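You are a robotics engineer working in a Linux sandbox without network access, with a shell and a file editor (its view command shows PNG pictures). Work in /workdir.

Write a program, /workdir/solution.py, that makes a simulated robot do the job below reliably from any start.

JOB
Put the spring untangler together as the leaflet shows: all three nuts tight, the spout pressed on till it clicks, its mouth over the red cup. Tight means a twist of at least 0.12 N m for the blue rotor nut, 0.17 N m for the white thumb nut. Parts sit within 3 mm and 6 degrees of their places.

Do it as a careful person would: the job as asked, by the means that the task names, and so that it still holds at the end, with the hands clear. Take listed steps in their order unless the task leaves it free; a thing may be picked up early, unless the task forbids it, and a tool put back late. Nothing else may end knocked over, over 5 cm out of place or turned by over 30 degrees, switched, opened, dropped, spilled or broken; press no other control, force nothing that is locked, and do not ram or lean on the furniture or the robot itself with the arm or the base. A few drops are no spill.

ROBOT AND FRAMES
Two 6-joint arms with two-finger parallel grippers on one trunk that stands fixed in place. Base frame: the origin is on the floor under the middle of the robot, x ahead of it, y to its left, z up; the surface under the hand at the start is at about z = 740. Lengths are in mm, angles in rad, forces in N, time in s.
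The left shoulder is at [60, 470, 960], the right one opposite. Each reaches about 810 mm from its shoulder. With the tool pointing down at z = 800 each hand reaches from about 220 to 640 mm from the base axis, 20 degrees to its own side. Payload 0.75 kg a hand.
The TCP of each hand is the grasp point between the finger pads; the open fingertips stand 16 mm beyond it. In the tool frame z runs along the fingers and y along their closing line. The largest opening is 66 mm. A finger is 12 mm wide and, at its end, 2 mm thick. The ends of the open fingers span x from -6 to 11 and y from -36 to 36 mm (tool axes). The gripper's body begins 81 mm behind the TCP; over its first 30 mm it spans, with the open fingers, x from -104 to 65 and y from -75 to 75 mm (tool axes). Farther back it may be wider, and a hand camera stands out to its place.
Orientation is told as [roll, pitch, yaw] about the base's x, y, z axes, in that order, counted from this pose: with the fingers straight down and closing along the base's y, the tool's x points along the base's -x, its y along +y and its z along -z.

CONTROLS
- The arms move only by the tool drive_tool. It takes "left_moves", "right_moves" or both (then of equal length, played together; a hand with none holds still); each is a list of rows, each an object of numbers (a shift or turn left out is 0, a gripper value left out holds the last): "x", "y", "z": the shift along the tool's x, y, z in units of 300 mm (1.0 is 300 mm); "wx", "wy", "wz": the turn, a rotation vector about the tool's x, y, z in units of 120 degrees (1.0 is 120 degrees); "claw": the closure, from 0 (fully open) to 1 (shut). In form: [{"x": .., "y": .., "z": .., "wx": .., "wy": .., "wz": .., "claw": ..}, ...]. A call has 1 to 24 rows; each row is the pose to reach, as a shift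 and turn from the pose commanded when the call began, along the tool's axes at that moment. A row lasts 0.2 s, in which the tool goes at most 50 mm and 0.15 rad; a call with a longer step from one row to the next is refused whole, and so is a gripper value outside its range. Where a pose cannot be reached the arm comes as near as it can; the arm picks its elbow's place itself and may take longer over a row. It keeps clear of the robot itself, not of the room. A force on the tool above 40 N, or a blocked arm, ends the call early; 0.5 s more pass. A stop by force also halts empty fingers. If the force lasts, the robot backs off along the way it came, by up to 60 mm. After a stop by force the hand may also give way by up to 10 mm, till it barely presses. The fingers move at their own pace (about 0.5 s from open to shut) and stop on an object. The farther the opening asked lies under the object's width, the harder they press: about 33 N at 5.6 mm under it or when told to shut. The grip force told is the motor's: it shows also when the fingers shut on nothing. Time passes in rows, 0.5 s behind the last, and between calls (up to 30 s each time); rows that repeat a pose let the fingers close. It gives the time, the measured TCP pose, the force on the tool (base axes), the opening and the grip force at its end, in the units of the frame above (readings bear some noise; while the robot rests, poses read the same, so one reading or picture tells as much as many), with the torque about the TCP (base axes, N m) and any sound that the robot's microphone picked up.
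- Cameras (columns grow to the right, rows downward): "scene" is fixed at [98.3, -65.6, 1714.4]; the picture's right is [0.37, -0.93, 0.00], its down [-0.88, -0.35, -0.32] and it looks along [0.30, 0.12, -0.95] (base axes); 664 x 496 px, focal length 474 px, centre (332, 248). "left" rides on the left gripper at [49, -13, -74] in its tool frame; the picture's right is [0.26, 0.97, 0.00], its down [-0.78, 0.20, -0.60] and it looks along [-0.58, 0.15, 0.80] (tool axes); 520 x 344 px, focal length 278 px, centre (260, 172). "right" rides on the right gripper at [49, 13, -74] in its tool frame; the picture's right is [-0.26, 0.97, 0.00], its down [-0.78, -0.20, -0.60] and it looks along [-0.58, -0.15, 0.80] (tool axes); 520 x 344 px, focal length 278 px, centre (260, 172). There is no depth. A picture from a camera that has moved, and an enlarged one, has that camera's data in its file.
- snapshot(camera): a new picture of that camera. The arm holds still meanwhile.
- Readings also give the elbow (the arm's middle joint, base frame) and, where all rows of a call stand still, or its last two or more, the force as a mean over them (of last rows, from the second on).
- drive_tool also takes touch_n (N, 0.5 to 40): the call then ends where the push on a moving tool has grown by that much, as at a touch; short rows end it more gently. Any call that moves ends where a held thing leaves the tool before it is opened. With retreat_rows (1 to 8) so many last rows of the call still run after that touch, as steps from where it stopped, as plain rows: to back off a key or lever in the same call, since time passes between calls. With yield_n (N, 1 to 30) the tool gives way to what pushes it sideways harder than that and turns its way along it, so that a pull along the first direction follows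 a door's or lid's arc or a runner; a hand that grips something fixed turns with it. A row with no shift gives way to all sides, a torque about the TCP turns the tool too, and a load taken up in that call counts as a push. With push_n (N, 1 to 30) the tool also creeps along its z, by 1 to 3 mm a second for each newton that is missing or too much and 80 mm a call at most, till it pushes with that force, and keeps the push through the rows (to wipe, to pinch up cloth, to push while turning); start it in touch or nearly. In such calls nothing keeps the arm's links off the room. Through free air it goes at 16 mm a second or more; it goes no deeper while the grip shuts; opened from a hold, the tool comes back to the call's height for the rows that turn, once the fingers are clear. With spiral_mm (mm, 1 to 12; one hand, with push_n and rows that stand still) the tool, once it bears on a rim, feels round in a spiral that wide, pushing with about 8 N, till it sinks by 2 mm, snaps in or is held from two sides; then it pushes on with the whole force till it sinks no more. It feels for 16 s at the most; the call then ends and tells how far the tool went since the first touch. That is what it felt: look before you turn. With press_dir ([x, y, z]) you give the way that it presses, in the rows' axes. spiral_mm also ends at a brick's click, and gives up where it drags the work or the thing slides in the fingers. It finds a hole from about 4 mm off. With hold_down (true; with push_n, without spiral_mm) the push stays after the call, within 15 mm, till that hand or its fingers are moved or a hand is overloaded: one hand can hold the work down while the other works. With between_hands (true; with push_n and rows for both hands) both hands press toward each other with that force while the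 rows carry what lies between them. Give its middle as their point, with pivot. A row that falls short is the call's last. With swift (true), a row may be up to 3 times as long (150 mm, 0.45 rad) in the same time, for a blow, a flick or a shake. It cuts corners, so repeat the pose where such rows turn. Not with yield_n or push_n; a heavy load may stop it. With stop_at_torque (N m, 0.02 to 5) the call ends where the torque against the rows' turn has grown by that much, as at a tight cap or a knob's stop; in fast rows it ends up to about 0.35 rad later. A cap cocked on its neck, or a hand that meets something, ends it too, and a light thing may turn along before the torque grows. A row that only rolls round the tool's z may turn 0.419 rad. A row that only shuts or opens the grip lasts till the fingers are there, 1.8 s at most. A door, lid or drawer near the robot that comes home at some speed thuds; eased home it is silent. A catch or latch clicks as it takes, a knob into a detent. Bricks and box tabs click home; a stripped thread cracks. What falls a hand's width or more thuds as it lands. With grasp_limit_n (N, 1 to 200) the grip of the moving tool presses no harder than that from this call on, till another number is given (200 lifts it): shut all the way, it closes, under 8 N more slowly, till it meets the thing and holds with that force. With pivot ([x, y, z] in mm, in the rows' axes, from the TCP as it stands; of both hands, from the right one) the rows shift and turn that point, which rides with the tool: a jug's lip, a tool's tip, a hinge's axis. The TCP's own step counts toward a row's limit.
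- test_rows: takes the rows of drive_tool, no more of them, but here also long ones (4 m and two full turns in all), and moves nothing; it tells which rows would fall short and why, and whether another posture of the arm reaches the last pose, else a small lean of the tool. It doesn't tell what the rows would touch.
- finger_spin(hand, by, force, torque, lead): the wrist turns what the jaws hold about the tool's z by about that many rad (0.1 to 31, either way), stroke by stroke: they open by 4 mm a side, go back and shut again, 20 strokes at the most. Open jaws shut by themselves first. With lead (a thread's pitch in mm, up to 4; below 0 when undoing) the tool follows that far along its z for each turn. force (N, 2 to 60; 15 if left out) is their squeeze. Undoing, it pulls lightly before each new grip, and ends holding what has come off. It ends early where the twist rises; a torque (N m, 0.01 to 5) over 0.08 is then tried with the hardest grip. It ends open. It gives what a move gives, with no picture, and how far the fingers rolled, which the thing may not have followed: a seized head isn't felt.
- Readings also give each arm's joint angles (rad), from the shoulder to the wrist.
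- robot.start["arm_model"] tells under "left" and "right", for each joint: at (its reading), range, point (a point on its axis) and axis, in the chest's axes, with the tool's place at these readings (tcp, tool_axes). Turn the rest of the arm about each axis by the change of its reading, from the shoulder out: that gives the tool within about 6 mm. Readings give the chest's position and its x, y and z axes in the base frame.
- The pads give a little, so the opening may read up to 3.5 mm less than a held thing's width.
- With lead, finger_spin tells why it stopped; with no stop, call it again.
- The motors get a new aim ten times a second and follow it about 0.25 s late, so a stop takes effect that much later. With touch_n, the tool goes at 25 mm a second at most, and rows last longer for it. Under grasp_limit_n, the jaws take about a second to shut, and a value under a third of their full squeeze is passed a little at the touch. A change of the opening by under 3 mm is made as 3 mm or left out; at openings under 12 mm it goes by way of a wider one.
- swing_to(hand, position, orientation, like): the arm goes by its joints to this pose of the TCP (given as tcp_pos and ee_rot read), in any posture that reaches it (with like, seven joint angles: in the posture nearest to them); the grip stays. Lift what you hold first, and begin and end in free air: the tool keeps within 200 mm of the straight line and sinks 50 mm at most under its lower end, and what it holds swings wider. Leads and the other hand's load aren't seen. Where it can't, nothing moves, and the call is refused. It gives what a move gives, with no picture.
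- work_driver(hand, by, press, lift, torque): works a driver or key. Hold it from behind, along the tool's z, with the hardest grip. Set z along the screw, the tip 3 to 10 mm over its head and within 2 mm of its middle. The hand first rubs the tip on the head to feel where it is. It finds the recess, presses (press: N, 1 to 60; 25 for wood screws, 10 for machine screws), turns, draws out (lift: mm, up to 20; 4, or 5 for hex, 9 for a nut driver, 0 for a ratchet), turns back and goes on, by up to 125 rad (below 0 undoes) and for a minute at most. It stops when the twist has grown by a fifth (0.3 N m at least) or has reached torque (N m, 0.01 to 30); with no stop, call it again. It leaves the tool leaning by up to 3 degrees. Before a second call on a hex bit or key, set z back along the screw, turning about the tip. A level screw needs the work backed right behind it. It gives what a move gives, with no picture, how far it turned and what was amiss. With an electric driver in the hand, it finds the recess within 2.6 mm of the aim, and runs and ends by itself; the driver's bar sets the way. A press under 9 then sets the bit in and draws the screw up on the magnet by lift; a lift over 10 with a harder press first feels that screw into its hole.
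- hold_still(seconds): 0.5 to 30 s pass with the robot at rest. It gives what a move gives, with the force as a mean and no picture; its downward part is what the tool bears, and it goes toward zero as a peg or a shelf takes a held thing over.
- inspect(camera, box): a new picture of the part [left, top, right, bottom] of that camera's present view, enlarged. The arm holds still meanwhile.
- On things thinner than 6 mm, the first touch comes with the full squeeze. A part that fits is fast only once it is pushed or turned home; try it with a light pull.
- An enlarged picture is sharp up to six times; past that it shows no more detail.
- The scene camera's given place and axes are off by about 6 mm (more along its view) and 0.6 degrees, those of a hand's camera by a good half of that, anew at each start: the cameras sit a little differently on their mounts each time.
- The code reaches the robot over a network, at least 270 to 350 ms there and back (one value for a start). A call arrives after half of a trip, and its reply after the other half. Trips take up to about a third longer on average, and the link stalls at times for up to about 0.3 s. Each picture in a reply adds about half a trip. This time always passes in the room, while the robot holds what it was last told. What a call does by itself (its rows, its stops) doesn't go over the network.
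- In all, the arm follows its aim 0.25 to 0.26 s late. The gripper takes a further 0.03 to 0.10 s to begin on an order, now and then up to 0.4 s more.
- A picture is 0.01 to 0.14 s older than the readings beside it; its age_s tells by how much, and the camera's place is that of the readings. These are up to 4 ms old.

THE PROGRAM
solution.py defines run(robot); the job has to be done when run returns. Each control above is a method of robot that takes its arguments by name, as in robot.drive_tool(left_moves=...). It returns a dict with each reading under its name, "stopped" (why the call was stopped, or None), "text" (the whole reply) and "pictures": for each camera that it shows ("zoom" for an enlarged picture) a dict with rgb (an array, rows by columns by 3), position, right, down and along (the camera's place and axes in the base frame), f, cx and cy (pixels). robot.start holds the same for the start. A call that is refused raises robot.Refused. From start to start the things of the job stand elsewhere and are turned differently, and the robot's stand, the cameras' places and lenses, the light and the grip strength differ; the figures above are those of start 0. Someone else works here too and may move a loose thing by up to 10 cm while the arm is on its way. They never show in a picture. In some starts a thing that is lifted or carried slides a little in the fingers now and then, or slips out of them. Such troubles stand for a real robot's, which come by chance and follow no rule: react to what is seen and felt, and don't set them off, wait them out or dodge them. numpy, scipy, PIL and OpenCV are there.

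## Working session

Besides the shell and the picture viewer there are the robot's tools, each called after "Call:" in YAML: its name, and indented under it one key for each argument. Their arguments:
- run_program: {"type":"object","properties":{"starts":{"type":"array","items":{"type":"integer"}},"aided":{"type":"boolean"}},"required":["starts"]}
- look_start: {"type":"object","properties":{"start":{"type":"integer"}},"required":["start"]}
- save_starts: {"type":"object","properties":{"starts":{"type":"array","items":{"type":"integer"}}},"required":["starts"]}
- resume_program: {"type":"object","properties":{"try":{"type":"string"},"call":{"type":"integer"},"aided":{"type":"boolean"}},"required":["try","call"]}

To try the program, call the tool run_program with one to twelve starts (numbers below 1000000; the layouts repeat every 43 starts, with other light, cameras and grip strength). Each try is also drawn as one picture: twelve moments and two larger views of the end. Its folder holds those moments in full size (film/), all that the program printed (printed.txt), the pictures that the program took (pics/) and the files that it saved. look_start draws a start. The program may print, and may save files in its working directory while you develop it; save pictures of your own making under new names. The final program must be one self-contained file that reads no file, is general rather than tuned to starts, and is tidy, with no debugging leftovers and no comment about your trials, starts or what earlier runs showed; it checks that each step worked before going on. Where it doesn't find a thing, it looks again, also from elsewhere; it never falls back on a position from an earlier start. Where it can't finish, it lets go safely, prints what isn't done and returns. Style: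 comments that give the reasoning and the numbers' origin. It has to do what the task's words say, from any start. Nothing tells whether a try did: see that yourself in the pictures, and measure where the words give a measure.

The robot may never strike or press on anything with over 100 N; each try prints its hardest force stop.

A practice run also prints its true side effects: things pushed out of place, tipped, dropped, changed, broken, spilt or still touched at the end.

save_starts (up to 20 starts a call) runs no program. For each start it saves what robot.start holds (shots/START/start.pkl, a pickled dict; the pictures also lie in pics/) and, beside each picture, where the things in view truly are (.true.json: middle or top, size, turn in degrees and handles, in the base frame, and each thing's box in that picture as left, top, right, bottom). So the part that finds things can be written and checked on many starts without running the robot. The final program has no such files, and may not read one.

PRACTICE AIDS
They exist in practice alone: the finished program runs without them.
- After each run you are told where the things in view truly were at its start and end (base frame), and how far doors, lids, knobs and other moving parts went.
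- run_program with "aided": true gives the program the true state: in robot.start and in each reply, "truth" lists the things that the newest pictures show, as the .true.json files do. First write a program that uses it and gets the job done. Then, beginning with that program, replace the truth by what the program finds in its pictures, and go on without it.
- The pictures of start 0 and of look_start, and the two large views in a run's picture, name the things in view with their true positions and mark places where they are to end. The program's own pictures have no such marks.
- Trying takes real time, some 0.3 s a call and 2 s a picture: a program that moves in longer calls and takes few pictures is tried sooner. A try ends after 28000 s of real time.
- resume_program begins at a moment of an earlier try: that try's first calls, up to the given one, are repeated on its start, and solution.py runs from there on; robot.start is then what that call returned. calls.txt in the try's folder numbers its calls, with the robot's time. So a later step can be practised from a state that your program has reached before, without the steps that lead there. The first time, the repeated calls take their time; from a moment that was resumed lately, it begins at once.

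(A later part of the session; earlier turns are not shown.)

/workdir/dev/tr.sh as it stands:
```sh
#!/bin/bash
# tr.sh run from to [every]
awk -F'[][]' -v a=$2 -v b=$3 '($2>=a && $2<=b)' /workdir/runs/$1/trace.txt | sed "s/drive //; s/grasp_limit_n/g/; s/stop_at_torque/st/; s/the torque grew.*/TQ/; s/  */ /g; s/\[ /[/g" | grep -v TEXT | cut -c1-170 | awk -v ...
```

Call:
run_program:
  starts: [289,290,291,292,293,294,295,296,297,298,299,300]

```text
start 289: the program ran to its end; ended at 1707 s after 983 calls; force stops 0; side effects: none; picture: runs/054_start289/film.png
truly, at the start (base frame, mm): untangler base middle [521.0, -2.0, 823.0], turned -84.0 degrees; orange rotor middle [301.0, 58.0, 748.0], turned 37.0 degrees; clear drum middle [565.0, 187.0, 775.0], turned 41.0 degrees; black drum lid middle [411.0, 219.0, 751.0], turned 45.0 degrees; red catch cup middle [386.0, -164.0, 764.0], turned -33.0 degrees; yellow funnel middle [529.0, -155.0, 778.0], turned 58.0 degrees; blue rotor nut middle [410.0, 73.0, 747.0], turned -179.0 degrees; white thumb nut middle [336.0, -91.0, 747.0], turned 172.0 degrees; white thumb nut middle [419.0, 118.0, 747.0], turned -1.0 degrees; grey outlet spout middle [387.0, 55.0, 749.0], turned -22.0 degrees; peg board middle [527.0, -205.0, 759.0], turned -113.0 degrees; brass thumb nut middle [463.0, -333.0, 747.0], turned -90.0 degrees; red spacer middle [523.0, -335.0, 750.0], turned -90.0 degrees; ram bar middle [400.0, -390.0, 747.0], turned -90.0 degrees; steel lever middle [330.0, -393.0, 754.0], turned -180.0 degrees; brass thumb nut middle [463.0, -393.0, 747.0], turned -90.0 degrees
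truly, at the end (base frame, mm): untangler base middle [405.0, 91.0, 823.0], turned -78.0 degrees; orange rotor middle [398.0, 124.0, 829.0], turned 87.0 degrees; clear drum middle [398.0, 124.0, 847.0], turned 126.0 degrees; black drum lid middle [397.0, 124.0, 893.0], turned -78.0 degrees; red catch cup middle [416.0, 35.0, 836.0], turned -126.0 degrees; yellow funnel middle [393.0, 141.0, 913.0], turned 25.0 degrees; white thumb nut middle [347.0, 113.0, 897.0], turned 134.0 degrees; white thumb nut middle [448.0, 135.0, 897.0], turned 129.0 degrees; grey outlet spout middle [409.0, 69.0, 907.0], turned -78.0 degrees; steel lever middle [330.0, -393.0, 754.0], turned -180.0 degrees; black ball knob middle [330.0, -540.0, 753.0], turned -90.0 degrees; ram bar middle [400.0, -390.0, 747.0], turned -90.0 degrees; brass die middle [400.0, -540.0, 751.0], turned -90.0 degrees; brass thumb nut middle [463.0, -393.0, 747.0], turned -90.0 degrees; brass thumb nut middle [463.0, -333.0, 747.0], turned -90.0 degrees; red spacer middle [523.0, -390.0, 750.0], turned -90.0 degrees
[983 t1707] END at step 14 of 14

start 290: the program ran to its end; ended at 1794 s after 1059 calls; force stops 0; side effects: none; picture: runs/054_start290/film.png
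truly, at the start (base frame, mm): untangler base middle [544.0, 16.0, 823.0], turned 177.0 degrees; orange rotor middle [373.0, -5.0, 748.0], turned 175.0 degrees; clear drum middle [599.0, 162.0, 775.0], turned 125.0 degrees; black drum lid middle [394.0, 203.0, 751.0], turned -93.0 degrees; red catch cup middle [424.0, -110.0, 764.0], turned -119.0 degrees; yellow funnel middle [395.0, -279.0, 766.0], turned -167.0 degrees; blue rotor nut middle [336.0, -84.0, 747.0], turned 49.0 degrees; white thumb nut middle [498.0, 152.0, 747.0], turned 30.0 degrees; white thumb nut middle [363.0, 61.0, 747.0], turned -171.0 degrees; grey outlet spout middle [322.0, -124.0, 758.0], turned -112.0 degrees; peg board middle [535.0, -201.0, 759.0], turned -90.0 degrees; brass thumb nut middle [463.0, -333.0, 747.0], turned -90.0 degrees; ram bar middle [400.0, -390.0, 747.0], turned -90.0 degrees; red spacer middle [523.0, -335.0, 750.0], turned -90.0 degrees; steel lever middle [330.0, -393.0, 754.0], turned 180.0 degrees; brass thumb nut middle [463.0, -393.0, 747.0], turned -90.0 degrees
truly, at the end (base frame, mm): untangler base middle [351.0, 85.0, 823.0], turned 177.0 degrees; clear drum middle [385.0, 82.0, 847.0], turned 124.0 degrees; black drum lid middle [385.0, 82.0, 893.0], turned 177.0 degrees; red catch cup middle [292.0, 87.0, 836.0], turned -107.0 degrees; yellow funnel middle [403.0, 82.0, 913.0], turned -35.0 degrees; white thumb nut middle [388.0, 135.0, 897.0], turned -100.0 degrees; white thumb nut middle [382.0, 31.0, 897.0], turned 180.0 degrees; grey outlet spout middle [329.0, 86.0, 907.0], turned 176.0 degrees; steel lever middle [330.0, -393.0, 754.0], turned 180.0 degrees; black ball knob middle [330.0, -540.0, 753.0], turned -90.0 degrees; ram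 bar middle [400.0, -390.0, 747.0], turned -90.0 degrees; brass die middle [400.0, -540.0, 751.0], turned -90.0 degrees; brass thumb nut middle [463.0, -393.0, 747.0], turned -90.0 degrees; brass thumb nut middle [463.0, -333.0, 747.0], turned -90.0 degrees
[1059 t1794] END at step 14 of 14

start 291: the program ran to its end; ended at 1946 s after 1175 calls; force stops 0; side effects: none; picture: runs/054_start291/film.png
truly, at the start (base frame, mm): untangler base middle [536.0, 8.0, 823.0], turned -81.0 degrees; orange rotor middle [383.0, 69.0, 748.0], turned -178.0 degrees; clear drum middle [566.0, 237.0, 775.0], turned 151.0 degrees; black drum lid middle [368.0, 175.0, 751.0], turned -70.0 degrees; red catch cup middle [311.0, -205.0, 764.0], turned 156.0 degrees; yellow funnel middle [579.0, -237.0, 778.0], turned 35.0 degrees; blue rotor nut middle [324.0, -21.0, 747.0], turned 24.0 degrees; white thumb nut middle [381.0, -61.0, 747.0], turned -148.0 degrees; white thumb nut middle [404.0, -177.0, 747.0], turned 42.0 degrees; grey outlet spout middle [389.0, -83.0, 759.0], turned -51.0 degrees; peg board middle [533.0, -227.0, 759.0], turned -72.0 degrees; brass thumb nut middle [463.0, -333.0, 747.0], turned -90.0 degrees; red spacer middle [523.0, -335.0, 750.0], turned -90.0 degrees; ram bar middle [400.0, -390.0, 747.0], turned -90.0 degrees; brass thumb nut middle [463.0, -393.0, 747.0], turned -90.0 degrees; steel lever middle [330.0, -393.0, 754.0], turned -180.0 degrees
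truly, at the end (base frame, mm): untangler base middle [371.0, -132.0, 823.0], turned -109.0 degrees; orange rotor middle [382.0, -100.0, 829.0], turned -78.0 degrees; clear drum middle [382.0, -99.0, 847.0], turned 70.0 degrees; black drum lid middle [382.0, -100.0, 893.0], turned -109.0 degrees; red catch cup middle [353.0, -187.0, 836.0], turned -162.0 degrees; yellow funnel middle [388.0, -83.0, 913.0], turned 61.0 degrees; white thumb nut middle [333.0, -83.0, 897.0], turned -5.0 degrees; white thumb nut middle [431.0, -117.0, 897.0], turned 94.0 degrees; grey outlet spout middle [364.0, -153.0, 907.0], turned -109.0 degrees; steel lever middle [330.0, -393.0, 754.0], turned -180.0 degrees; ram bar middle [400.0, -390.0, 747.0], turned -90.0 degrees; black ball knob middle [330.0, -540.0, 753.0], turned -90.0 degrees; brass die middle [400.0, -540.0, 751.0], turned -90.0 degrees; brass thumb nut middle [463.0, -393.0, 747.0], turned -90.0 degrees; brass thumb nut middle [463.0, -333.0, 747.0], turned -90.0 degrees; red spacer middle [523.0, -390.0, 750.0], turned -90.0 degrees
[1175 t1946] END at step 14 of 14

start 292: the program ran to its end; ended at 1720 s after 1014 calls; force stops 0; side effects: none; picture: runs/054_start292/film.png
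truly, at the start (base frame, mm): untangler base middle [510.0, 36.0, 823.0], turned -90.0 degrees; orange rotor middle [370.0, 124.0, 748.0], turned -40.0 degrees; clear drum middle [598.0, 240.0, 775.0], turned 60.0 degrees; black drum lid middle [375.0, 248.0, 751.0], turned 65.0 degrees; red catch cup middle [343.0, -158.0, 764.0], turned 47.0 degrees; yellow funnel middle [405.0, -21.0, 766.0], turned -2.0 degrees; blue rotor nut middle [362.0, 47.0, 747.0], turned -160.0 degrees; white thumb nut middle [409.0, 52.0, 747.0], turned -14.0 degrees; white thumb nut middle [272.0, -23.0, 747.0], turned 2.0 degrees; grey outlet spout middle [617.0, 76.0, 749.0], turned -49.0 degrees; peg board middle [535.0, -151.0, 759.0], turned -90.0 degrees; brass thumb nut middle [463.0, -283.0, 747.0], turned -90.0 degrees; ram bar middle [400.0, -340.0, 747.0], turned -90.0 degrees; red spacer middle [523.0, -285.0, 750.0], turned -90.0 degrees; steel lever middle [330.0, -343.0, 754.0], turned -180.0 degrees; brass thumb nut middle [463.0, -343.0, 747.0], turned -90.0 degrees
truly, at the end (base frame, mm): untangler base middle [402.0, 86.0, 823.0], turned -77.0 degrees; clear drum middle [394.0, 119.0, 847.0], turned 118.0 degrees; black drum lid middle [394.0, 119.0, 893.0], turned -77.0 degrees; red catch cup middle [415.0, 30.0, 836.0], turned -44.0 degrees; yellow funnel middle [389.0, 137.0, 913.0], turned 12.0 degrees; white thumb nut middle [445.0, 131.0, 897.0], turned -51.0 degrees; white thumb nut middle [344.0, 107.0, 897.0], turned 165.0 degrees; grey outlet spout middle [406.0, 65.0, 907.0], turned -78.0 degrees; steel lever middle [330.0, -343.0, 754.0], turned -180.0 degrees; black ball knob middle [330.0, -490.0, 753.0], turned -90.0 degrees; ram bar middle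 [400.0, -340.0, 747.0], turned -90.0 degrees; brass die middle [400.0, -490.0, 751.0], turned -90.0 degrees; brass thumb nut middle [463.0, -343.0, 747.0], turned -90.0 degrees; brass thumb nut middle [463.0, -283.0, 747.0], turned -90.0 degrees; red spacer middle [523.0, -340.0, 750.0], turned -90.0 degrees
[1014 t1720] END at step 14 of 14

start 293: the program ran to its end; ended at 1739 s after 1050 calls; force stops 0; side effects: none; picture: runs/054_start293/film.png
truly, at the start (base frame, mm): untangler base middle [462.0, 54.0, 823.0], turned -86.0 degrees; orange rotor middle [346.0, 86.0, 748.0], turned -176.0 degrees; clear drum middle [511.0, 215.0, 775.0], turned 95.0 degrees; black drum lid middle [295.0, 206.0, 751.0], turned -80.0 degrees; red catch cup middle [245.0, 18.0, 764.0], turned -158.0 degrees; yellow funnel middle [489.0, -131.0, 778.0], turned 159.0 degrees; blue rotor nut middle [565.0, 88.0, 747.0], turned -131.0 degrees; white thumb nut middle [237.0, 90.0, 747.0], turned 103.0 degrees; white thumb nut middle [389.0, -201.0, 747.0], turned -13.0 degrees; grey outlet spout middle [331.0, -35.0, 749.0], turned -52.0 degrees; peg board middle [489.0, -148.0, 759.0], turned -96.0 degrees; brass thumb nut middle [413.0, -283.0, 747.0], turned -90.0 degrees; steel lever middle [280.0, -343.0, 754.0], turned 180.0 degrees; ram bar middle [350.0, -340.0, 747.0], turned -90.0 degrees; red spacer middle [473.0, -285.0, 750.0], turned -90.0 degrees; brass thumb nut middle [413.0, -343.0, 747.0], turned -90.0 degrees
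truly, at the end (base frame, mm): untangler base middle [368.0, 8.0, 823.0], turned -76.0 degrees; orange rotor middle [360.0, 41.0, 829.0], turned 89.0 degrees; clear drum middle [361.0, 40.0, 847.0], turned 34.0 degrees; black drum lid middle [360.0, 40.0, 893.0], turned -76.0 degrees; red catch cup middle [383.0, -48.0, 836.0], turned -51.0 degrees; yellow funnel middle [356.0, 57.0, 913.0], turned -167.0 degrees; white thumb nut middle [410.0, 53.0, 897.0], turned 53.0 degrees; white thumb nut middle [310.0, 28.0, 897.0], turned -95.0 degrees; grey outlet spout middle [374.0, -14.0, 907.0], turned -76.0 degrees; steel lever middle [280.0, -343.0, 754.0], turned 180.0 degrees; black ball knob middle [280.0, -490.0, 753.0], turned -90.0 degrees; ram bar middle [350.0, -340.0, 747.0], turned -90.0 degrees; brass die middle [350.0, -490.0, 751.0], turned -90.0 degrees; brass thumb nut middle [413.0, -343.0, 747.0], turned -90.0 degrees; brass thumb nut middle [413.0, -283.0, 747.0], turned -90.0 degrees; red spacer middle [473.0, -340.0, 750.0], turned -90.0 degrees
[1050 t1738] END at step 14 of 14

start 294: the program ran to its end; ended at 1733 s after 1022 calls; force stops 0; side effects: none; picture: runs/054_start294/film.png
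truly, at the start (base frame, mm): untangler base middle [502.0, 61.0, 823.0], turned 5.0 degrees; orange rotor middle [531.0, 214.0, 748.0], turned -167.0 degrees; clear drum middle [570.0, 305.0, 775.0], turned -8.0 degrees; black drum lid middle [354.0, 228.0, 751.0], turned 4.0 degrees; red catch cup middle [403.0, -103.0, 764.0], turned 87.0 degrees; yellow funnel middle [344.0, 19.0, 766.0], turned 34.0 degrees; blue rotor nut middle [615.0, 194.0, 747.0], turned 94.0 degrees; white thumb nut middle [386.0, -47.0, 747.0], turned 13.0 degrees; white thumb nut middle [321.0, -94.0, 747.0], turned 123.0 degrees; grey outlet spout middle [540.0, 212.0, 757.0], turned -19.0 degrees; peg board middle [535.0, -101.0, 759.0], turned -90.0 degrees; brass thumb nut middle [463.0, -233.0, 747.0], turned -90.0 degrees; ram bar middle [400.0, -290.0, 747.0], turned -90.0 degrees; steel lever middle [330.0, -293.0, 754.0], turned -180.0 degrees; red spacer middle [523.0, -235.0, 750.0], turned -90.0 degrees; brass thumb nut middle [463.0, -293.0, 747.0], turned -90.0 degrees
truly, at the end (base frame, mm): untangler base middle [405.0, 88.0, 823.0], turned 12.0 degrees; clear drum middle [372.0, 82.0, 847.0], turned -11.0 degrees; black drum lid middle [372.0, 81.0, 893.0], turned 12.0 degrees; red catch cup middle [462.0, 100.0, 836.0], turned 10.0 degrees; yellow funnel middle [354.0, 77.0, 913.0], turned 66.0 degrees; white thumb nut middle [361.0, 132.0, 897.0], turned 104.0 degrees; white thumb nut middle [382.0, 30.0, 897.0], turned -5.0 degrees; grey outlet spout middle [427.0, 93.0, 907.0], turned 12.0 degrees; black ball knob middle [330.0, -440.0, 753.0], turned -90.0 degrees; steel lever middle [330.0, -293.0, 754.0], turned -180.0 degrees; brass die middle [400.0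, -440.0, 751.0], turned -90.0 degrees; ram bar middle [400.0, -290.0, 747.0], turned -90.0 degrees; brass thumb nut middle [463.0, -293.0, 747.0], turned -90.0 degrees; blue bridge middle [383.0, -610.0, 765.0], turned -90.0 degrees; brass thumb nut middle [463.0, -233.0, 747.0], turned -90.0 degrees
[1022 t1733] END at step 14 of 14

start 295: the program ran to its end; ended at 1799 s after 1070 calls; force stops 0; side effects: none; picture: runs/054_start295/film.png
truly, at the start (base frame, mm): untangler base middle [465.0, 111.0, 823.0], turned -90.0 degrees; orange rotor middle [349.0, 218.0, 748.0], turned -91.0 degrees; clear drum middle [590.0, 315.0, 775.0], turned -163.0 degrees; black drum lid middle [448.0, 286.0, 751.0], turned 5.0 degrees; red catch cup middle [312.0, 137.0, 764.0], turned 62.0 degrees; yellow funnel middle [660.0, -131.0, 766.0], turned -66.0 degrees; blue rotor nut middle [588.0, 81.0, 747.0], turned 83.0 degrees; white thumb nut middle [358.0, -95.0, 747.0], turned -45.0 degrees; white thumb nut middle [420.0, -59.0, 747.0], turned -118.0 degrees; grey outlet spout middle [552.0, -82.0, 758.0], turned 129.0 degrees; steel lever middle [330.0, -243.0, 754.0], turned 180.0 degrees; brass thumb nut middle [463.0, -183.0, 747.0], turned -90.0 degrees; ram bar middle [400.0, -240.0, 747.0], turned -90.0 degrees; brass thumb nut middle [463.0, -243.0, 747.0], turned -90.0 degrees; red spacer middle [523.0, -185.0, 750.0], turned -90.0 degrees; red spacer middle [523.0, -240.0, 750.0], turned -90.0 degrees
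truly, at the end (base frame, mm): untangler base middle [423.0, 171.0, 823.0], turned -90.0 degrees; orange rotor middle [423.0, 206.0, 829.0], turned -60.0 degrees; clear drum middle [423.0, 205.0, 847.0], turned -104.0 degrees; black drum lid middle [423.0, 205.0, 893.0], turned -90.0 degrees; red catch cup middle [423.0, 113.0, 836.0], turned -117.0 degrees; yellow funnel middle [423.0, 222.0, 913.0], turned 85.0 degrees; blue rotor nut middle [423.0, 205.0, 844.0], turned -36.0 degrees; white thumb nut middle [475.0, 205.0, 897.0], turned -143.0 degrees; white thumb nut middle [371.0, 205.0, 897.0], turned 179.0 degrees; grey outlet spout middle [423.0, 149.0, 907.0], turned -90.0 degrees; black ball knob middle [330.0, -390.0, 753.0], turned -90.0 degrees; brass die middle [400.0, -390.0, 751.0], turned -90.0 degrees; steel lever middle [330.0, -243.0, 754.0], turned 180.0 degrees; blue bridge middle [382.0, -560.0, 765.0], turned -90.0 degrees; ram bar middle [400.0, -240.0, 747.0], turned -90.0 degrees; brass thumb nut middle [463.0, -243.0, 747.0], turned -90.0 degrees
[1070 t1798] END at step 14 of 14

start 296: the program ran to its end; ended at 1718 s after 1006 calls; force stops 0; side effects: none; picture: runs/054_start296/film.png
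truly, at the start (base frame, mm): untangler base middle [504.0, 45.0, 823.0], turned -170.0 degrees; orange rotor middle [314.0, 157.0, 748.0], turned -110.0 degrees; clear drum middle [592.0, 187.0, 775.0], turned -7.0 degrees; black drum lid middle [419.0, 300.0, 751.0], turned 19.0 degrees; red catch cup middle [338.0, -76.0, 764.0], turned -79.0 degrees; yellow funnel middle [321.0, 41.0, 766.0], turned -87.0 degrees; blue rotor nut middle [412.0, -67.0, 747.0], turned -36.0 degrees; white thumb nut middle [405.0, -153.0, 747.0], turned 147.0 degrees; white thumb nut middle [272.0, -126.0, 747.0], turned 79.0 degrees; grey outlet spout middle [532.0, -130.0, 761.0], turned 134.0 degrees; brass thumb nut middle [463.0, -233.0, 747.0], turned -90.0 degrees; ram bar middle [400.0, -290.0, 747.0], turned -90.0 degrees; red spacer middle [523.0, -235.0, 750.0], turned -90.0 degrees; brass thumb nut middle [463.0, -293.0, 747.0], turned -90.0 degrees; steel lever middle [330.0, -293.0, 754.0], turned 180.0 degrees; red spacer middle [523.0, -290.0, 750.0], turned -90.0 degrees
truly, at the end (base frame, mm): untangler base middle [359.0, 149.0, 823.0], turned 179.0 degrees; orange rotor middle [393.0, 148.0, 829.0], turned 164.0 degrees; clear drum middle [393.0, 148.0, 847.0], turned 8.0 degrees; black drum lid middle [393.0, 148.0, 893.0], turned 179.0 degrees; red catch cup middle [302.0, 149.0, 836.0], turned -64.0 degrees; yellow funnel middle [411.0, 148.0, 913.0], turned -58.0 degrees; white thumb nut middle [394.0, 200.0, 897.0], turned 146.0 degrees; white thumb nut middle [393.0, 96.0, 897.0], turned 118.0 degrees; grey outlet spout middle [337.0, 149.0, 907.0], turned 179.0 degrees; black ball knob middle [330.0, -440.0, 753.0], turned -90.0 degrees; steel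 lever middle [330.0, -293.0, 754.0], turned 180.0 degrees; brass die middle [400.0, -440.0, 751.0], turned -90.0 degrees; ram bar middle [400.0, -290.0, 747.0], turned -90.0 degrees; brass thumb nut middle [463.0, -293.0, 747.0], turned -90.0 degrees; blue bridge middle [382.0, -610.0, 765.0], turned -90.0 degrees; brass thumb nut middle [463.0, -233.0, 747.0], turned -90.0 degrees
[1006 t1718] END at step 14 of 14

start 297: the program ran to its end; ended at 1879 s after 1087 calls; force stops 0; side effects: none; picture: runs/054_start297/film.png
truly, at the start (base frame, mm): untangler base middle [491.0, -23.0, 823.0], turned -93.0 degrees; orange rotor middle [377.0, 70.0, 748.0], turned 100.0 degrees; clear drum middle [528.0, 240.0, 775.0], turned -125.0 degrees; black drum lid middle [382.0, 213.0, 751.0], turned 51.0 degrees; red catch cup middle [421.0, -159.0, 764.0], turned 3.0 degrees; yellow funnel middle [317.0, -28.0, 766.0], turned 36.0 degrees; blue rotor nut middle [594.0, 119.0, 747.0], turned 114.0 degrees; white thumb nut middle [350.0, -40.0, 747.0], turned 107.0 degrees; white thumb nut middle [335.0, -282.0, 747.0], turned -90.0 degrees; grey outlet spout middle [331.0, -136.0, 749.0], turned -144.0 degrees; peg board middle [535.0, -201.0, 759.0], turned -90.0 degrees; brass thumb nut middle [463.0, -333.0, 747.0], turned -90.0 degrees; steel lever middle [330.0, -393.0, 754.0], turned 180.0 degrees; ram bar middle [400.0, -390.0, 747.0], turned -90.0 degrees
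truly, at the end (base frame, mm): untangler base middle [398.0, 82.0, 823.0], turned -95.0 degrees; orange rotor middle [401.0, 116.0, 829.0], turned -20.0 degrees; clear drum middle [401.0, 116.0, 847.0], turned 170.0 degrees; black drum lid middle [402.0, 116.0, 893.0], turned -95.0 degrees; red catch cup middle [394.0, 25.0, 836.0], turned 12.0 degrees; yellow funnel middle [404.0, 134.0, 913.0], turned 47.0 degrees; blue rotor nut middle [401.0, 116.0, 844.0], turned 95.0 degrees; white thumb nut middle [453.0, 112.0, 897.0], turned 126.0 degrees; white thumb nut middle [349.0, 121.0, 897.0], turned -22.0 degrees; grey outlet spout middle [397.0, 60.0, 907.0], turned -96.0 degrees; steel lever middle [330.0, -393.0, 754.0], turned 180.0 degrees; black ball knob middle [330.0, -540.0, 753.0], turned -90.0 degrees; ram bar middle [400.0, -390.0, 747.0], turned -90.0 degrees; brass die middle [400.0, -540.0, 751.0], turned -90.0 degrees; brass thumb nut middle [463.0, -393.0, 747.0], turned -90.0 degrees; brass thumb nut middle [463.0, -333.0, 747.0], turned -90.0 degrees
[1087 t1879] END at step 14 of 14

start 298: the program ran to its end; ended at 1834 s after 1068 calls; force stops 0; side effects: none; picture: runs/054_start298/film.png
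truly, at the start (base frame, mm): untangler base middle [527.0, -38.0, 823.0], turned 180.0 degrees; orange rotor middle [315.0, -5.0, 748.0], turned 102.0 degrees; clear drum middle [592.0, 115.0, 775.0], turned -79.0 degrees; black drum lid middle [422.0, 136.0, 751.0], turned -92.0 degrees; red catch cup middle [312.0, -195.0, 764.0], turned -173.0 degrees; yellow funnel middle [596.0, -306.0, 778.0], turned 76.0 degrees; blue rotor nut middle [422.0, -133.0, 747.0], turned 53.0 degrees; white thumb nut middle [570.0, -157.0, 747.0], turned 119.0 degrees; white thumb nut middle [323.0, -305.0, 747.0], turned -15.0 degrees; grey outlet spout middle [459.0, -309.0, 749.0], turned 99.0 degrees; brass thumb nut middle [463.0, -383.0, 747.0], turned -90.0 degrees; ram bar middle [400.0, -440.0, 747.0], turned -90.0 degrees; red spacer middle [523.0, -385.0, 750.0], turned -90.0 degrees; peg board middle [555.0, -268.0, 759.0], turned -86.0 degrees; brass thumb nut middle [463.0, -443.0, 747.0], turned -90.0 degrees; steel lever middle [330.0, -443.0, 754.0], turned 180.0 degrees
truly, at the end (base frame, mm): untangler base middle [365.0, -148.0, 823.0], turned -166.0 degrees; orange rotor middle [398.0, -140.0, 829.0], turned 15.0 degrees; clear drum middle [397.0, -140.0, 847.0], turned 175.0 degrees; black drum lid middle [398.0, -140.0, 893.0], turned -166.0 degrees; red catch cup middle [309.0, -161.0, 836.0], turned 171.0 degrees; yellow funnel middle [416.0, -136.0, 913.0], turned 105.0 degrees; blue rotor nut middle [398.0, -140.0, 844.0], turned 77.0 degrees; white thumb nut middle [386.0, -90.0, 897.0], turned 168.0 degrees; white thumb nut middle [410.0, -191.0, 897.0], turned 19.0 degrees; grey outlet spout middle [344.0, -154.0, 907.0], turned -166.0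 degrees; steel lever middle [330.0, -443.0, 754.0], turned 180.0 degrees; ram bar middle [400.0, -440.0, 747.0], turned -90.0 degrees; black ball knob middle [330.0, -590.0, 753.0], turned -90.0 degrees; brass thumb nut middle [463.0, -383.0, 747.0], turned -90.0 degrees; brass thumb nut middle [463.0, -443.0, 747.0], turned -90.0 degrees; brass die middle [400.0, -590.0, 751.0], turned -90.0 degrees
[1068 t1833] END at step 14 of 14

start 299: the program ran to its end; ended at 2080 s after 1571 calls; force stops 0; side effects: none; picture: runs/054_start299/film.png
truly, at the start (base frame, mm): untangler base middle [452.0, 146.0, 823.0], turned -105.0 degrees; orange rotor middle [271.0, 214.0, 748.0], turned -87.0 degrees; clear drum middle [491.0, 330.0, 775.0], turned 129.0 degrees; black drum lid middle [350.0, 331.0, 751.0], turned -86.0 degrees; red catch cup middle [359.0, -116.0, 764.0], turned -142.0 degrees; yellow funnel middle [538.0, -41.0, 778.0], turned 52.0 degrees; blue rotor nut middle [278.0, 15.0, 747.0], turned 116.0 degrees; white thumb nut middle [355.0, -22.0, 747.0], turned 135.0 degrees; white thumb nut middle [571.0, 167.0, 747.0], turned -154.0 degrees; grey outlet spout middle [322.0, 89.0, 749.0], turned 117.0 degrees; brass thumb nut middle [413.0, -183.0, 747.0], turned -90.0 degrees; peg board middle [490.0, -35.0, 759.0], turned -92.0 degrees; ram bar middle [350.0, -240.0, 747.0], turned -90.0 degrees; steel lever middle [280.0, -243.0, 754.0], turned 180.0 degrees; red spacer middle [473.0, -185.0, 750.0], turned -90.0 degrees; brass thumb nut middle [413.0, -243.0, 747.0], turned -90.0 degrees
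truly, at the end (base frame, mm): untangler base middle [397.0, 169.0, 823.0], turned -93.0 degrees; orange rotor middle [398.0, 202.0, 829.0], turned 13.0 degrees; clear drum middle [398.0, 202.0, 847.0], turned 139.0 degrees; black drum lid middle [373.0, 410.0, 751.0], turned -87.0 degrees; red catch cup middle [359.0, -116.0, 764.0], turned -142.0 degrees; yellow funnel middle [538.0, -41.0, 778.0], turned 52.0 degrees; blue rotor nut middle [398.0, 203.0, 844.0], turned 75.0 degrees; white thumb nut middle [355.0, -22.0, 747.0], turned 135.0 degrees; white thumb nut middle [571.0, 167.0, 747.0], turned -154.0 degrees; grey outlet spout middle [279.0, -57.0, 749.0], turned 151.0 degrees; black ball knob middle [280.0, -390.0, 753.0], turned -90.0 degrees; brass die middle [350.0, -390.0, 751.0], turned -90.0 degrees; steel lever middle [280.0, -243.0, 754.0], turned 180.0 degrees; blue bridge middle [332.0, -560.0, 765.0], turned -90.0 degrees; ram bar middle [350.0, -240.0, 747.0], turned -90.0 degrees; brass thumb nut middle [413.0, -243.0, 747.0], turned -90.0 degrees
[1571 t2080] END at step 6 of 14

start 300: the program ran to its end; ended at 1914 s after 1086 calls; force stops 0; side effects: none; picture: runs/054_start300/film.png
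truly, at the start (base frame, mm): untangler base middle [504.0, -17.0, 823.0], turned -91.0 degrees; orange rotor middle [317.0, 57.0, 748.0], turned -112.0 degrees; clear drum middle [543.0, 164.0, 775.0], turned -59.0 degrees; black drum lid middle [397.0, 185.0, 751.0], turned 76.0 degrees; red catch cup middle [414.0, -217.0, 764.0], turned -139.0 degrees; yellow funnel middle [314.0, -42.0, 766.0], turned 153.0 degrees; blue rotor nut middle [294.0, -143.0, 747.0], turned -33.0 degrees; white thumb nut middle [361.0, -48.0, 747.0], turned 77.0 degrees; white thumb nut middle [397.0, 28.0, 747.0], turned -47.0 degrees; grey outlet spout middle [381.0, 83.0, 749.0], turned -131.0 degrees; peg board middle [535.0, -201.0, 759.0], turned -90.0 degrees; brass thumb nut middle [463.0, -333.0, 747.0], turned -90.0 degrees; steel lever middle [330.0, -393.0, 754.0], turned -180.0 degrees; ram bar middle [400.0, -390.0, 747.0], turned -90.0 degrees; red spacer middle [523.0, -335.0, 750.0], turned -90.0 degrees; brass thumb nut middle [463.0, -393.0, 747.0], turned -90.0 degrees
truly, at the end (base frame, mm): untangler base middle [428.0, 96.0, 823.0], turned -67.0 degrees; clear drum middle [416.0, 127.0, 847.0], turned -98.0 degrees; black drum lid middle [415.0, 127.0, 893.0], turned -67.0 degrees; red catch cup middle [451.0, 43.0, 836.0], turned 125.0 degrees; yellow funnel middle [408.0, 144.0, 913.0], turned 16.0 degrees; white thumb nut middle [367.0, 107.0, 897.0], turned -132.0 degrees; white thumb nut middle [463.0, 147.0, 897.0], turned -94.0 degrees; grey outlet spout middle [437.0, 75.0, 907.0], turned -67.0 degrees; steel lever middle [330.0, -393.0, 754.0], turned -180.0 degrees; black ball knob middle [330.0, -540.0, 753.0], turned -90.0 degrees; ram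 bar middle [400.0, -390.0, 747.0], turned -90.0 degrees; brass die middle [400.0, -540.0, 751.0], turned -90.0 degrees; brass thumb nut middle [463.0, -393.0, 747.0], turned -90.0 degrees; brass thumb nut middle [463.0, -333.0, 747.0], turned -90.0 degrees; red spacer middle [523.0, -390.0, 750.0], turned -90.0 degrees
[1086 t1914] END at step 14 of 14
```

```bash
cd /workdir; for d in runs/054_start*; do echo "== $d"; grep -v "peck\|seat\|turned\|drawn\|tighten\|stroke\|STEP\|moving the\|press \[\|drawing\|passing\|calibrated\|off/tilt\|END\|set down" $d/log.txt | cut -c1-170 | head -30; done; cat runs/054_start299/log.txt | cut -c1-200 | grep -v "turned"
```

```text
== runs/054_start289
== runs/054_start290
== runs/054_start291
[210 t282]   there is no room for the fingers at the spout
== runs/054_start292
[545 t903]   the lid has slipped out of the fingers
== runs/054_start293
[195 t283]   the lid has slipped out of the fingers
== runs/054_start294
== runs/054_start295
== runs/054_start296
== runs/054_start297
== runs/054_start298
[438 t728]   the drum isn't where it was
[492 t815]   the drum lay badly in the fingers
== runs/054_start299
[425 t704]   the lid has slipped out of the fingers
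[606 t925]   the lid is nowhere to be seen
[784 t1132]   the lid is nowhere to be seen
[953 t1344]   the lid is nowhere to be seen
[1119 t1530]   the lid is nowhere to be seen
[1259 t1705]   no hand can get at the lid
[1412 t1880]   no hand can get at the lid
[1569 t2063]   no hand can get at the lid
== runs/054_start300
[212 t337]   the funnel has been moved
[0 t0] STEP 0 calibrate the cameras on the base
[88 t142] calibrated on 1 + 16 + 16 views, which miss by 0.9 to 4.1 standard deviations
[89 t142] STEP 1 find the parts
[142 t152] STEP 2 draw the base into reach
[142 t152]   moving the spout with the left hand
[168 t246]   set down [ 0.7  -2.13  1.95]
[173 t252]   drawing the base by [-54.  26.] mm with the left hand
[190 t275]   drawn [ -1.47 -13.55] 1.0008359022762732 [ 1.79  0.13 -1.04] [13.9 -6.6 -8.1] True
[193 t279]   drawn [ 3.1  -7.68] 1.5563486830398976 [ 1.    0.29 -1.05] [14.2 -7.7 -5.7] True
[201 t296] STEP 3 put the rotor on
[242 t361]   peck 0 [ 0.05 -0.25 -0.01  0.24 -0.54  0.12]
[248 t368]   seat rotor 0.8367811201795569 1.0 176 [ 0.14  0.22 -0.18 -0.09 -0.11 -0.09]
[248 t368] STEP 4 screw the blue nut tight
[283 t416]   peck 0 [-0.55  0.15  7.17  0.16  1.36  0.37]
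[289 t423]   seat blue nut 0.5302459228360528 0.9092626 128 [-0.05  0.11  6.28  0.92  1.52  0.  ]
[294 t428]   seat blue nut 0.48160904541343247 0.9176751 127 [ 0.09 -0.09  6.93 -0.03  0.09  0.  ]
[299 t436]   stroke left 1.400000000000004 -0.2999999999999976
[358 t591]   tighten 0.79 0 22.7
[360 t598]   tighten 0.8 0 22.7
[366 t613]   tighten 0.75 1 21.8
[368 t616]   tighten 0.03 2 21.8
[373 t621]   seat blue nut 0.5510516289248679 0.8989964 127 [ 0.08  0.2   0.88  0.57  1.24 -0.  ]
[373 t621] STEP 5 put the drum on
[399 t662]   peck 0 [ 0.14 -0.09 -0.9   0.17 -0.    0.01]
[405 t668]   seat drum 0.8394257600339342 0.0 203 [-0.18 -0.46 -0.85  0.05  0.25 -0.  ]
[405 t668] STEP 6 put the lid on
[425 t704]   the lid has slipped out of the fingers
[606 t925]   the lid is nowhere to be seen
[784 t1132]   the lid is nowhere to be seen
[953 t1344]   the lid is nowhere to be seen
[1119 t1530]   the lid is nowhere to be seen
[1259 t1705]   no hand can get at the lid
[1412 t1880]   no hand can get at the lid
[1569 t2063]   no hand can get at the lid
[1571 t2080] END at step 6 of 14
```

View /workdir/runs/054_start299/film.png

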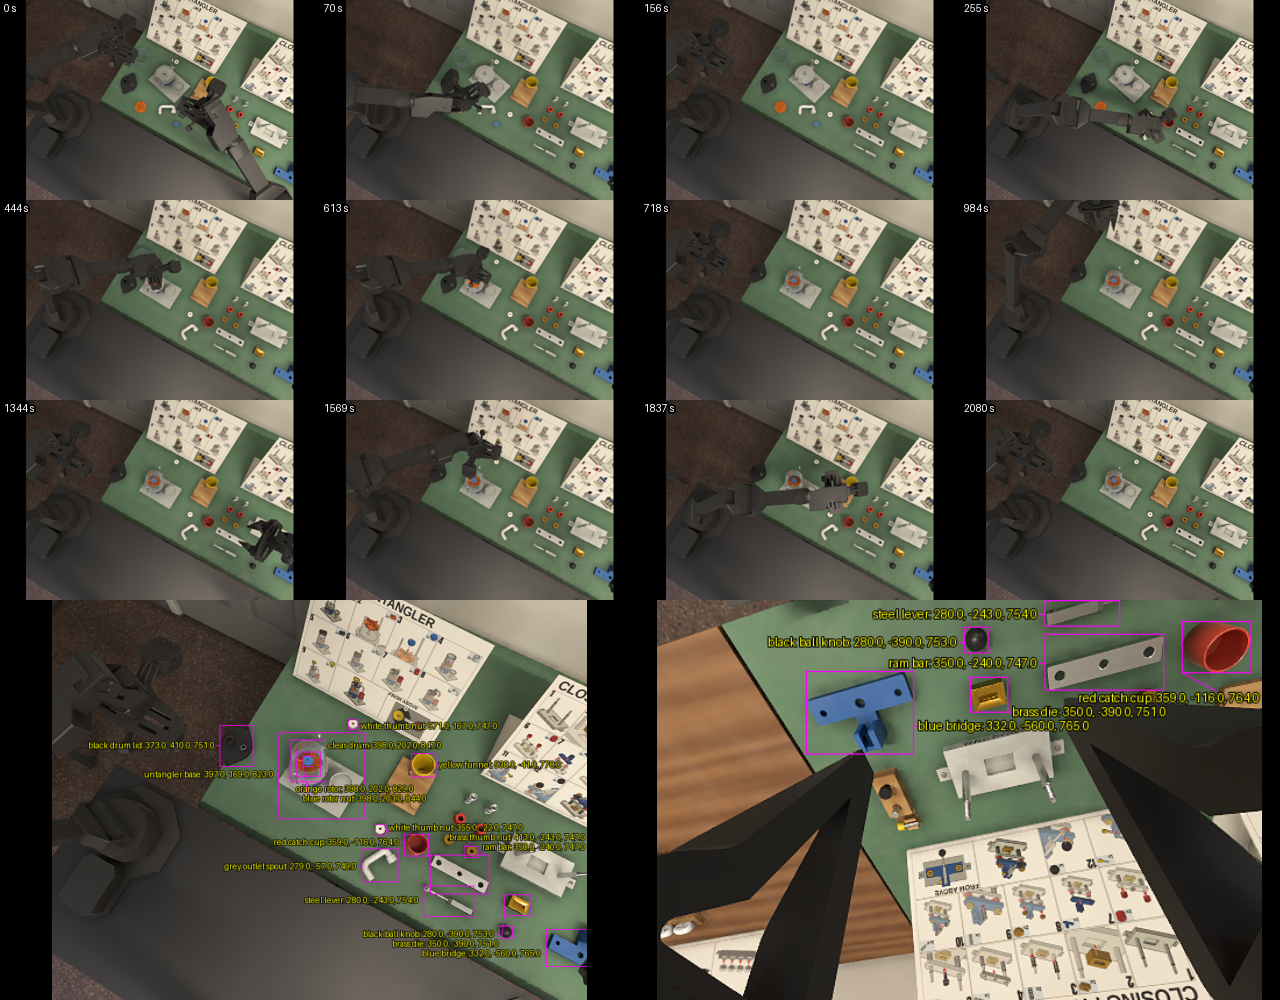

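```bash
cd /workdir; grep -H "slipped" runs/0[3-5]*_start*/log.txt runs/051*/printed.txt 2>/dev/null | sed 's/runs\///; s/\/log.txt//' | cut -c1-120; ls runs | cut -c1-3 | sort | uniq -c | tail -25; dev/tr.sh 054_start299 405 430 | cut -c1-220
```

```text
030_start13:[213 t371]   the lid has slipped out of the fingers
030_start6:[1041 t1808]   the funnel has slipped out of the fingers
030_start6:[1075 t1858]   the funnel has slipped out of the fingers
030_start7:[187 t304]   the lid has slipped out of the fingers
030_start7:[834 t1484]   the cup has slipped out of the fingers
031_start12:[868 t1524]   the funnel has slipped out of the fingers
031_start16:[496 t889]   the lid has slipped out of the fingers
031_start4:[184 t309]   the spout has slipped out of the fingers
031_start4:[826 t1546]   the cup has slipped out of the fingers
031_start4:[1104 t2030]   the funnel has slipped out of the fingers
031_start5:[487 t836]   the white nut has slipped out of the fingers
031_start5:[829 t1504]   the spout has slipped out of the fingers
031_start8:[308 t503]   the rotor has slipped out of the fingers
031_start8:[393 t625]   the blue nut has slipped out of the fingers
031_start8:[584 t987]   the drum has slipped out of the fingers
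031_start8:[701 t1156]   the lid has slipped out of the fingers
031_start9:[738 t1350]   the cup has slipped out of the fingers
031_start9:[946 t1660]   the spout has slipped out of the fingers
037_start65:[1622 t2509]   the funnel has slipped out of the fingers
038_start22:[615 t1048]   the lid has slipped out of the fingers
038_start3:[581 t963]   the lid has slipped out of the fingers
038_start65:[1209 t1994]   the funnel has slipped out of the fingers
038_start94:[1023 t1798]   the spout has slipped out of the fingers
043_start141:[491 t797]   the lid has slipped out of the fingers
049_start77:[310 t474]   the lid has slipped out of the fingers
049_start77:[405 t626]   the rotor has slipped out of the fingers
050_start247:[639 t1079]   the lid has slipped out of the fingers
052_start270:[485 t791]   the lid has slipped out of the fingers
053_start285:[164 t244]   the lid has slipped out of the fingers
054_start292:[545 t903]   the lid has slipped out of the fingers
054_start293:[195 t283]   the lid has slipped out of the fingers
054_start299:[425 t704]   the lid has slipped out of the fingers
      1 026
     10 027
      8 028
      8 029
     12 030
     12 031
     12 032
     12 037
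     12 038
      1 039
      1 040
      1 041
      1 042
     12 043
     12 044
     11 045
     11 046
      9 047
      5 048
      6 049
     12 050
     12 051
     12 052
     12 053
     12 054
[405] fit drum left f514 e0.84 p0.00 a0.74 n203 [-0.14 -0.46 -0.95] [0.05 0.25 -0. ] [401.39 204.53 811.06] 0.1s
[405] # seat drum 0.8394257600339342 0.0 203 [-0.18 -0.46 -0.85 0.05 0.25 -0. ]
[405] # STEP 6 put the lid on
[406] l 2 [381. 173.7 934.7] F [-0.7 -0.1 -4.1] M [-0.05 -0.17 0. ] o 38.1 0.0 {'g': 200} 
[407] watch scene lid [0. 0. 2.04]
[407] watch scene white nut [0. 0. 0.]
[407] watch scene white nut [0. 0. 0.]
[407] watch scene cup [0. 0. 0.]
[407] watch scene spout [0. 0. 0.]
[407] watch scene funnel [0. 0. 0.]
[408] l 19 [349.7 349.5 821.5] F [1.8 0.7 3.2] M [0.04 0.15 0.01] o 38.1 0.1 
[409] l 2 [349.2 349.5 820.7] F [-0.5 0.5 1.2] M [-0.09 -0.14 0. ] o 65.9 0.0 
[410] watch scene lid [0. 0. 0.]
[410] watch scene white nut [0. 0. 0.]
[410] watch scene white nut [0. 0. 0.]
[410] watch scene cup [0. 0. 0.]
[410] watch scene spout [0. 0. 0.]
[410] watch scene funnel [0. 0. 0.]
[411] watch left lid [0. 0. 0.]
[411] watch left white nut [0. 0. 0.]
[411] watch left white nut [0. 0. 0.]
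[411] watch left cup [0. 0. 0.]
[411] watch left spout [0. 0. 0.]
[411] watch left funnel [0. 0. 0.]
[412] fit lid left f492 e0.89 p0.60 a0.81 n341 [-0.08 0.59 -0.63] [0.03 0.11 -0.13] [353.4 333.65 739.37] 0.2s
[413] l 2 [348.4 348.8 820.5] F [-0.5 0.5 2.6] M [-0.03 0.07 0.04] o 38.1 0.1 
[414] l 5 [350.6 348.1 788.9] F [0.9 -0.8 4.2] M [0.11 0.14 -0.05] o 38.1 0.1 
[414] home True 0
[415] fit lid left f478 e0.87 p0.63 a0.73 n270 [0.2 -0.12 -0.46] [0.05 -0.01 -0.08] [353.32 333.6 739.29] 0.1s
[416] l 6 [350.5 348.3 768.4] F [1.1 -1.8 3.2] M [0.1 0.15 -0.07] o 38.1 0.0 
[417] l 1 [348.8 350.1 764.8] F [0.6 1. 2.3] M [-0.05 -0.06 0.04] o 38.1 0.0 
[418] l 1 [351.4 349.2 768.6] F [5.4 -2.1 -4.5] M [0.04 0.13 -0.02] o 38.1 0.1 
[419] l 1 [350.3 349.4 766.9] F [-0.1 -0.1 1.7] M [-0.01 0.07 0. ] o 38.1 0.0 
[419] home True 3
[420] l 2 [349.7 349.5 766.7] F [-0.5 1.1 3.3] M [-0.12 -0.16 0.01] o 23.4 32.6 {'g': 200} 
[421] l 5 [349. 349.5 780.7] F [0.5 -0.7 -5.8] M [-0.08 -0.1 0.07] o 23.4 33.4 
[422] l 6 [349. 350.3 806.3] F [-0.2 0.4 -6.5] M [-0.07 -0.11 0.02] o 23.4 32.9 
[423] fit lid left f406 e0.77 p0.73 a0.64 n199 [0.29 0.17 0.26] [0.14 -0.37 0.9 ] [351.67 334.74 779.31] 0.1s
[424] l 16 [348.8 351.6 898.8] F [-0.9 -0.1 -0.3] M [-0.03 -0.05 0.03] o 0.0 25.9 stopped in row 5 (left hand): the held thing left the tool; the commanded pose is now th
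[425] l 2 [348.8 351.6 898.8] F [-1.5 0.8 -0.3] M [-0.07 -0.11 0.02] o 38.1 0.1 {'g': 200} 
[425] # the lid has slipped out of the fingers
[426] l 20 [248.5 400.5 1099.9] F [0. 0.2 -3.8] M [0.02 -0.17 -0.03] o 38.1 0.1 
[427] fit base scene f2132 e0.72 p0.75 a0.65 n1350 [-0.2 -0.11 0.28] [0.06 0.22 -0.04] [401.31 205.22 740.28] 0.1s
[428] fit white nut scene f3006 e0.89 p1.00 a0.74 n134 [0.01 0. -0.02] [0.03 0.16 -0. ] [359.14 -19.79 739.98] 0.1s
[429] fit white nut scene f3006 e0.86 p0.97 a0.73 n135 [-0.03 0.01 0. ] [-0.07 0.22 -0. ] [574.26 170.43 740. ] 0.1s
[430] fit cup scene f3006 e0.98 p0.77 a0.94 n268 [0.16 -0.08 0.2 ] [-0.27 -0.45 0. ] [363.96 -113.33 740.2 ] 0.1s
```

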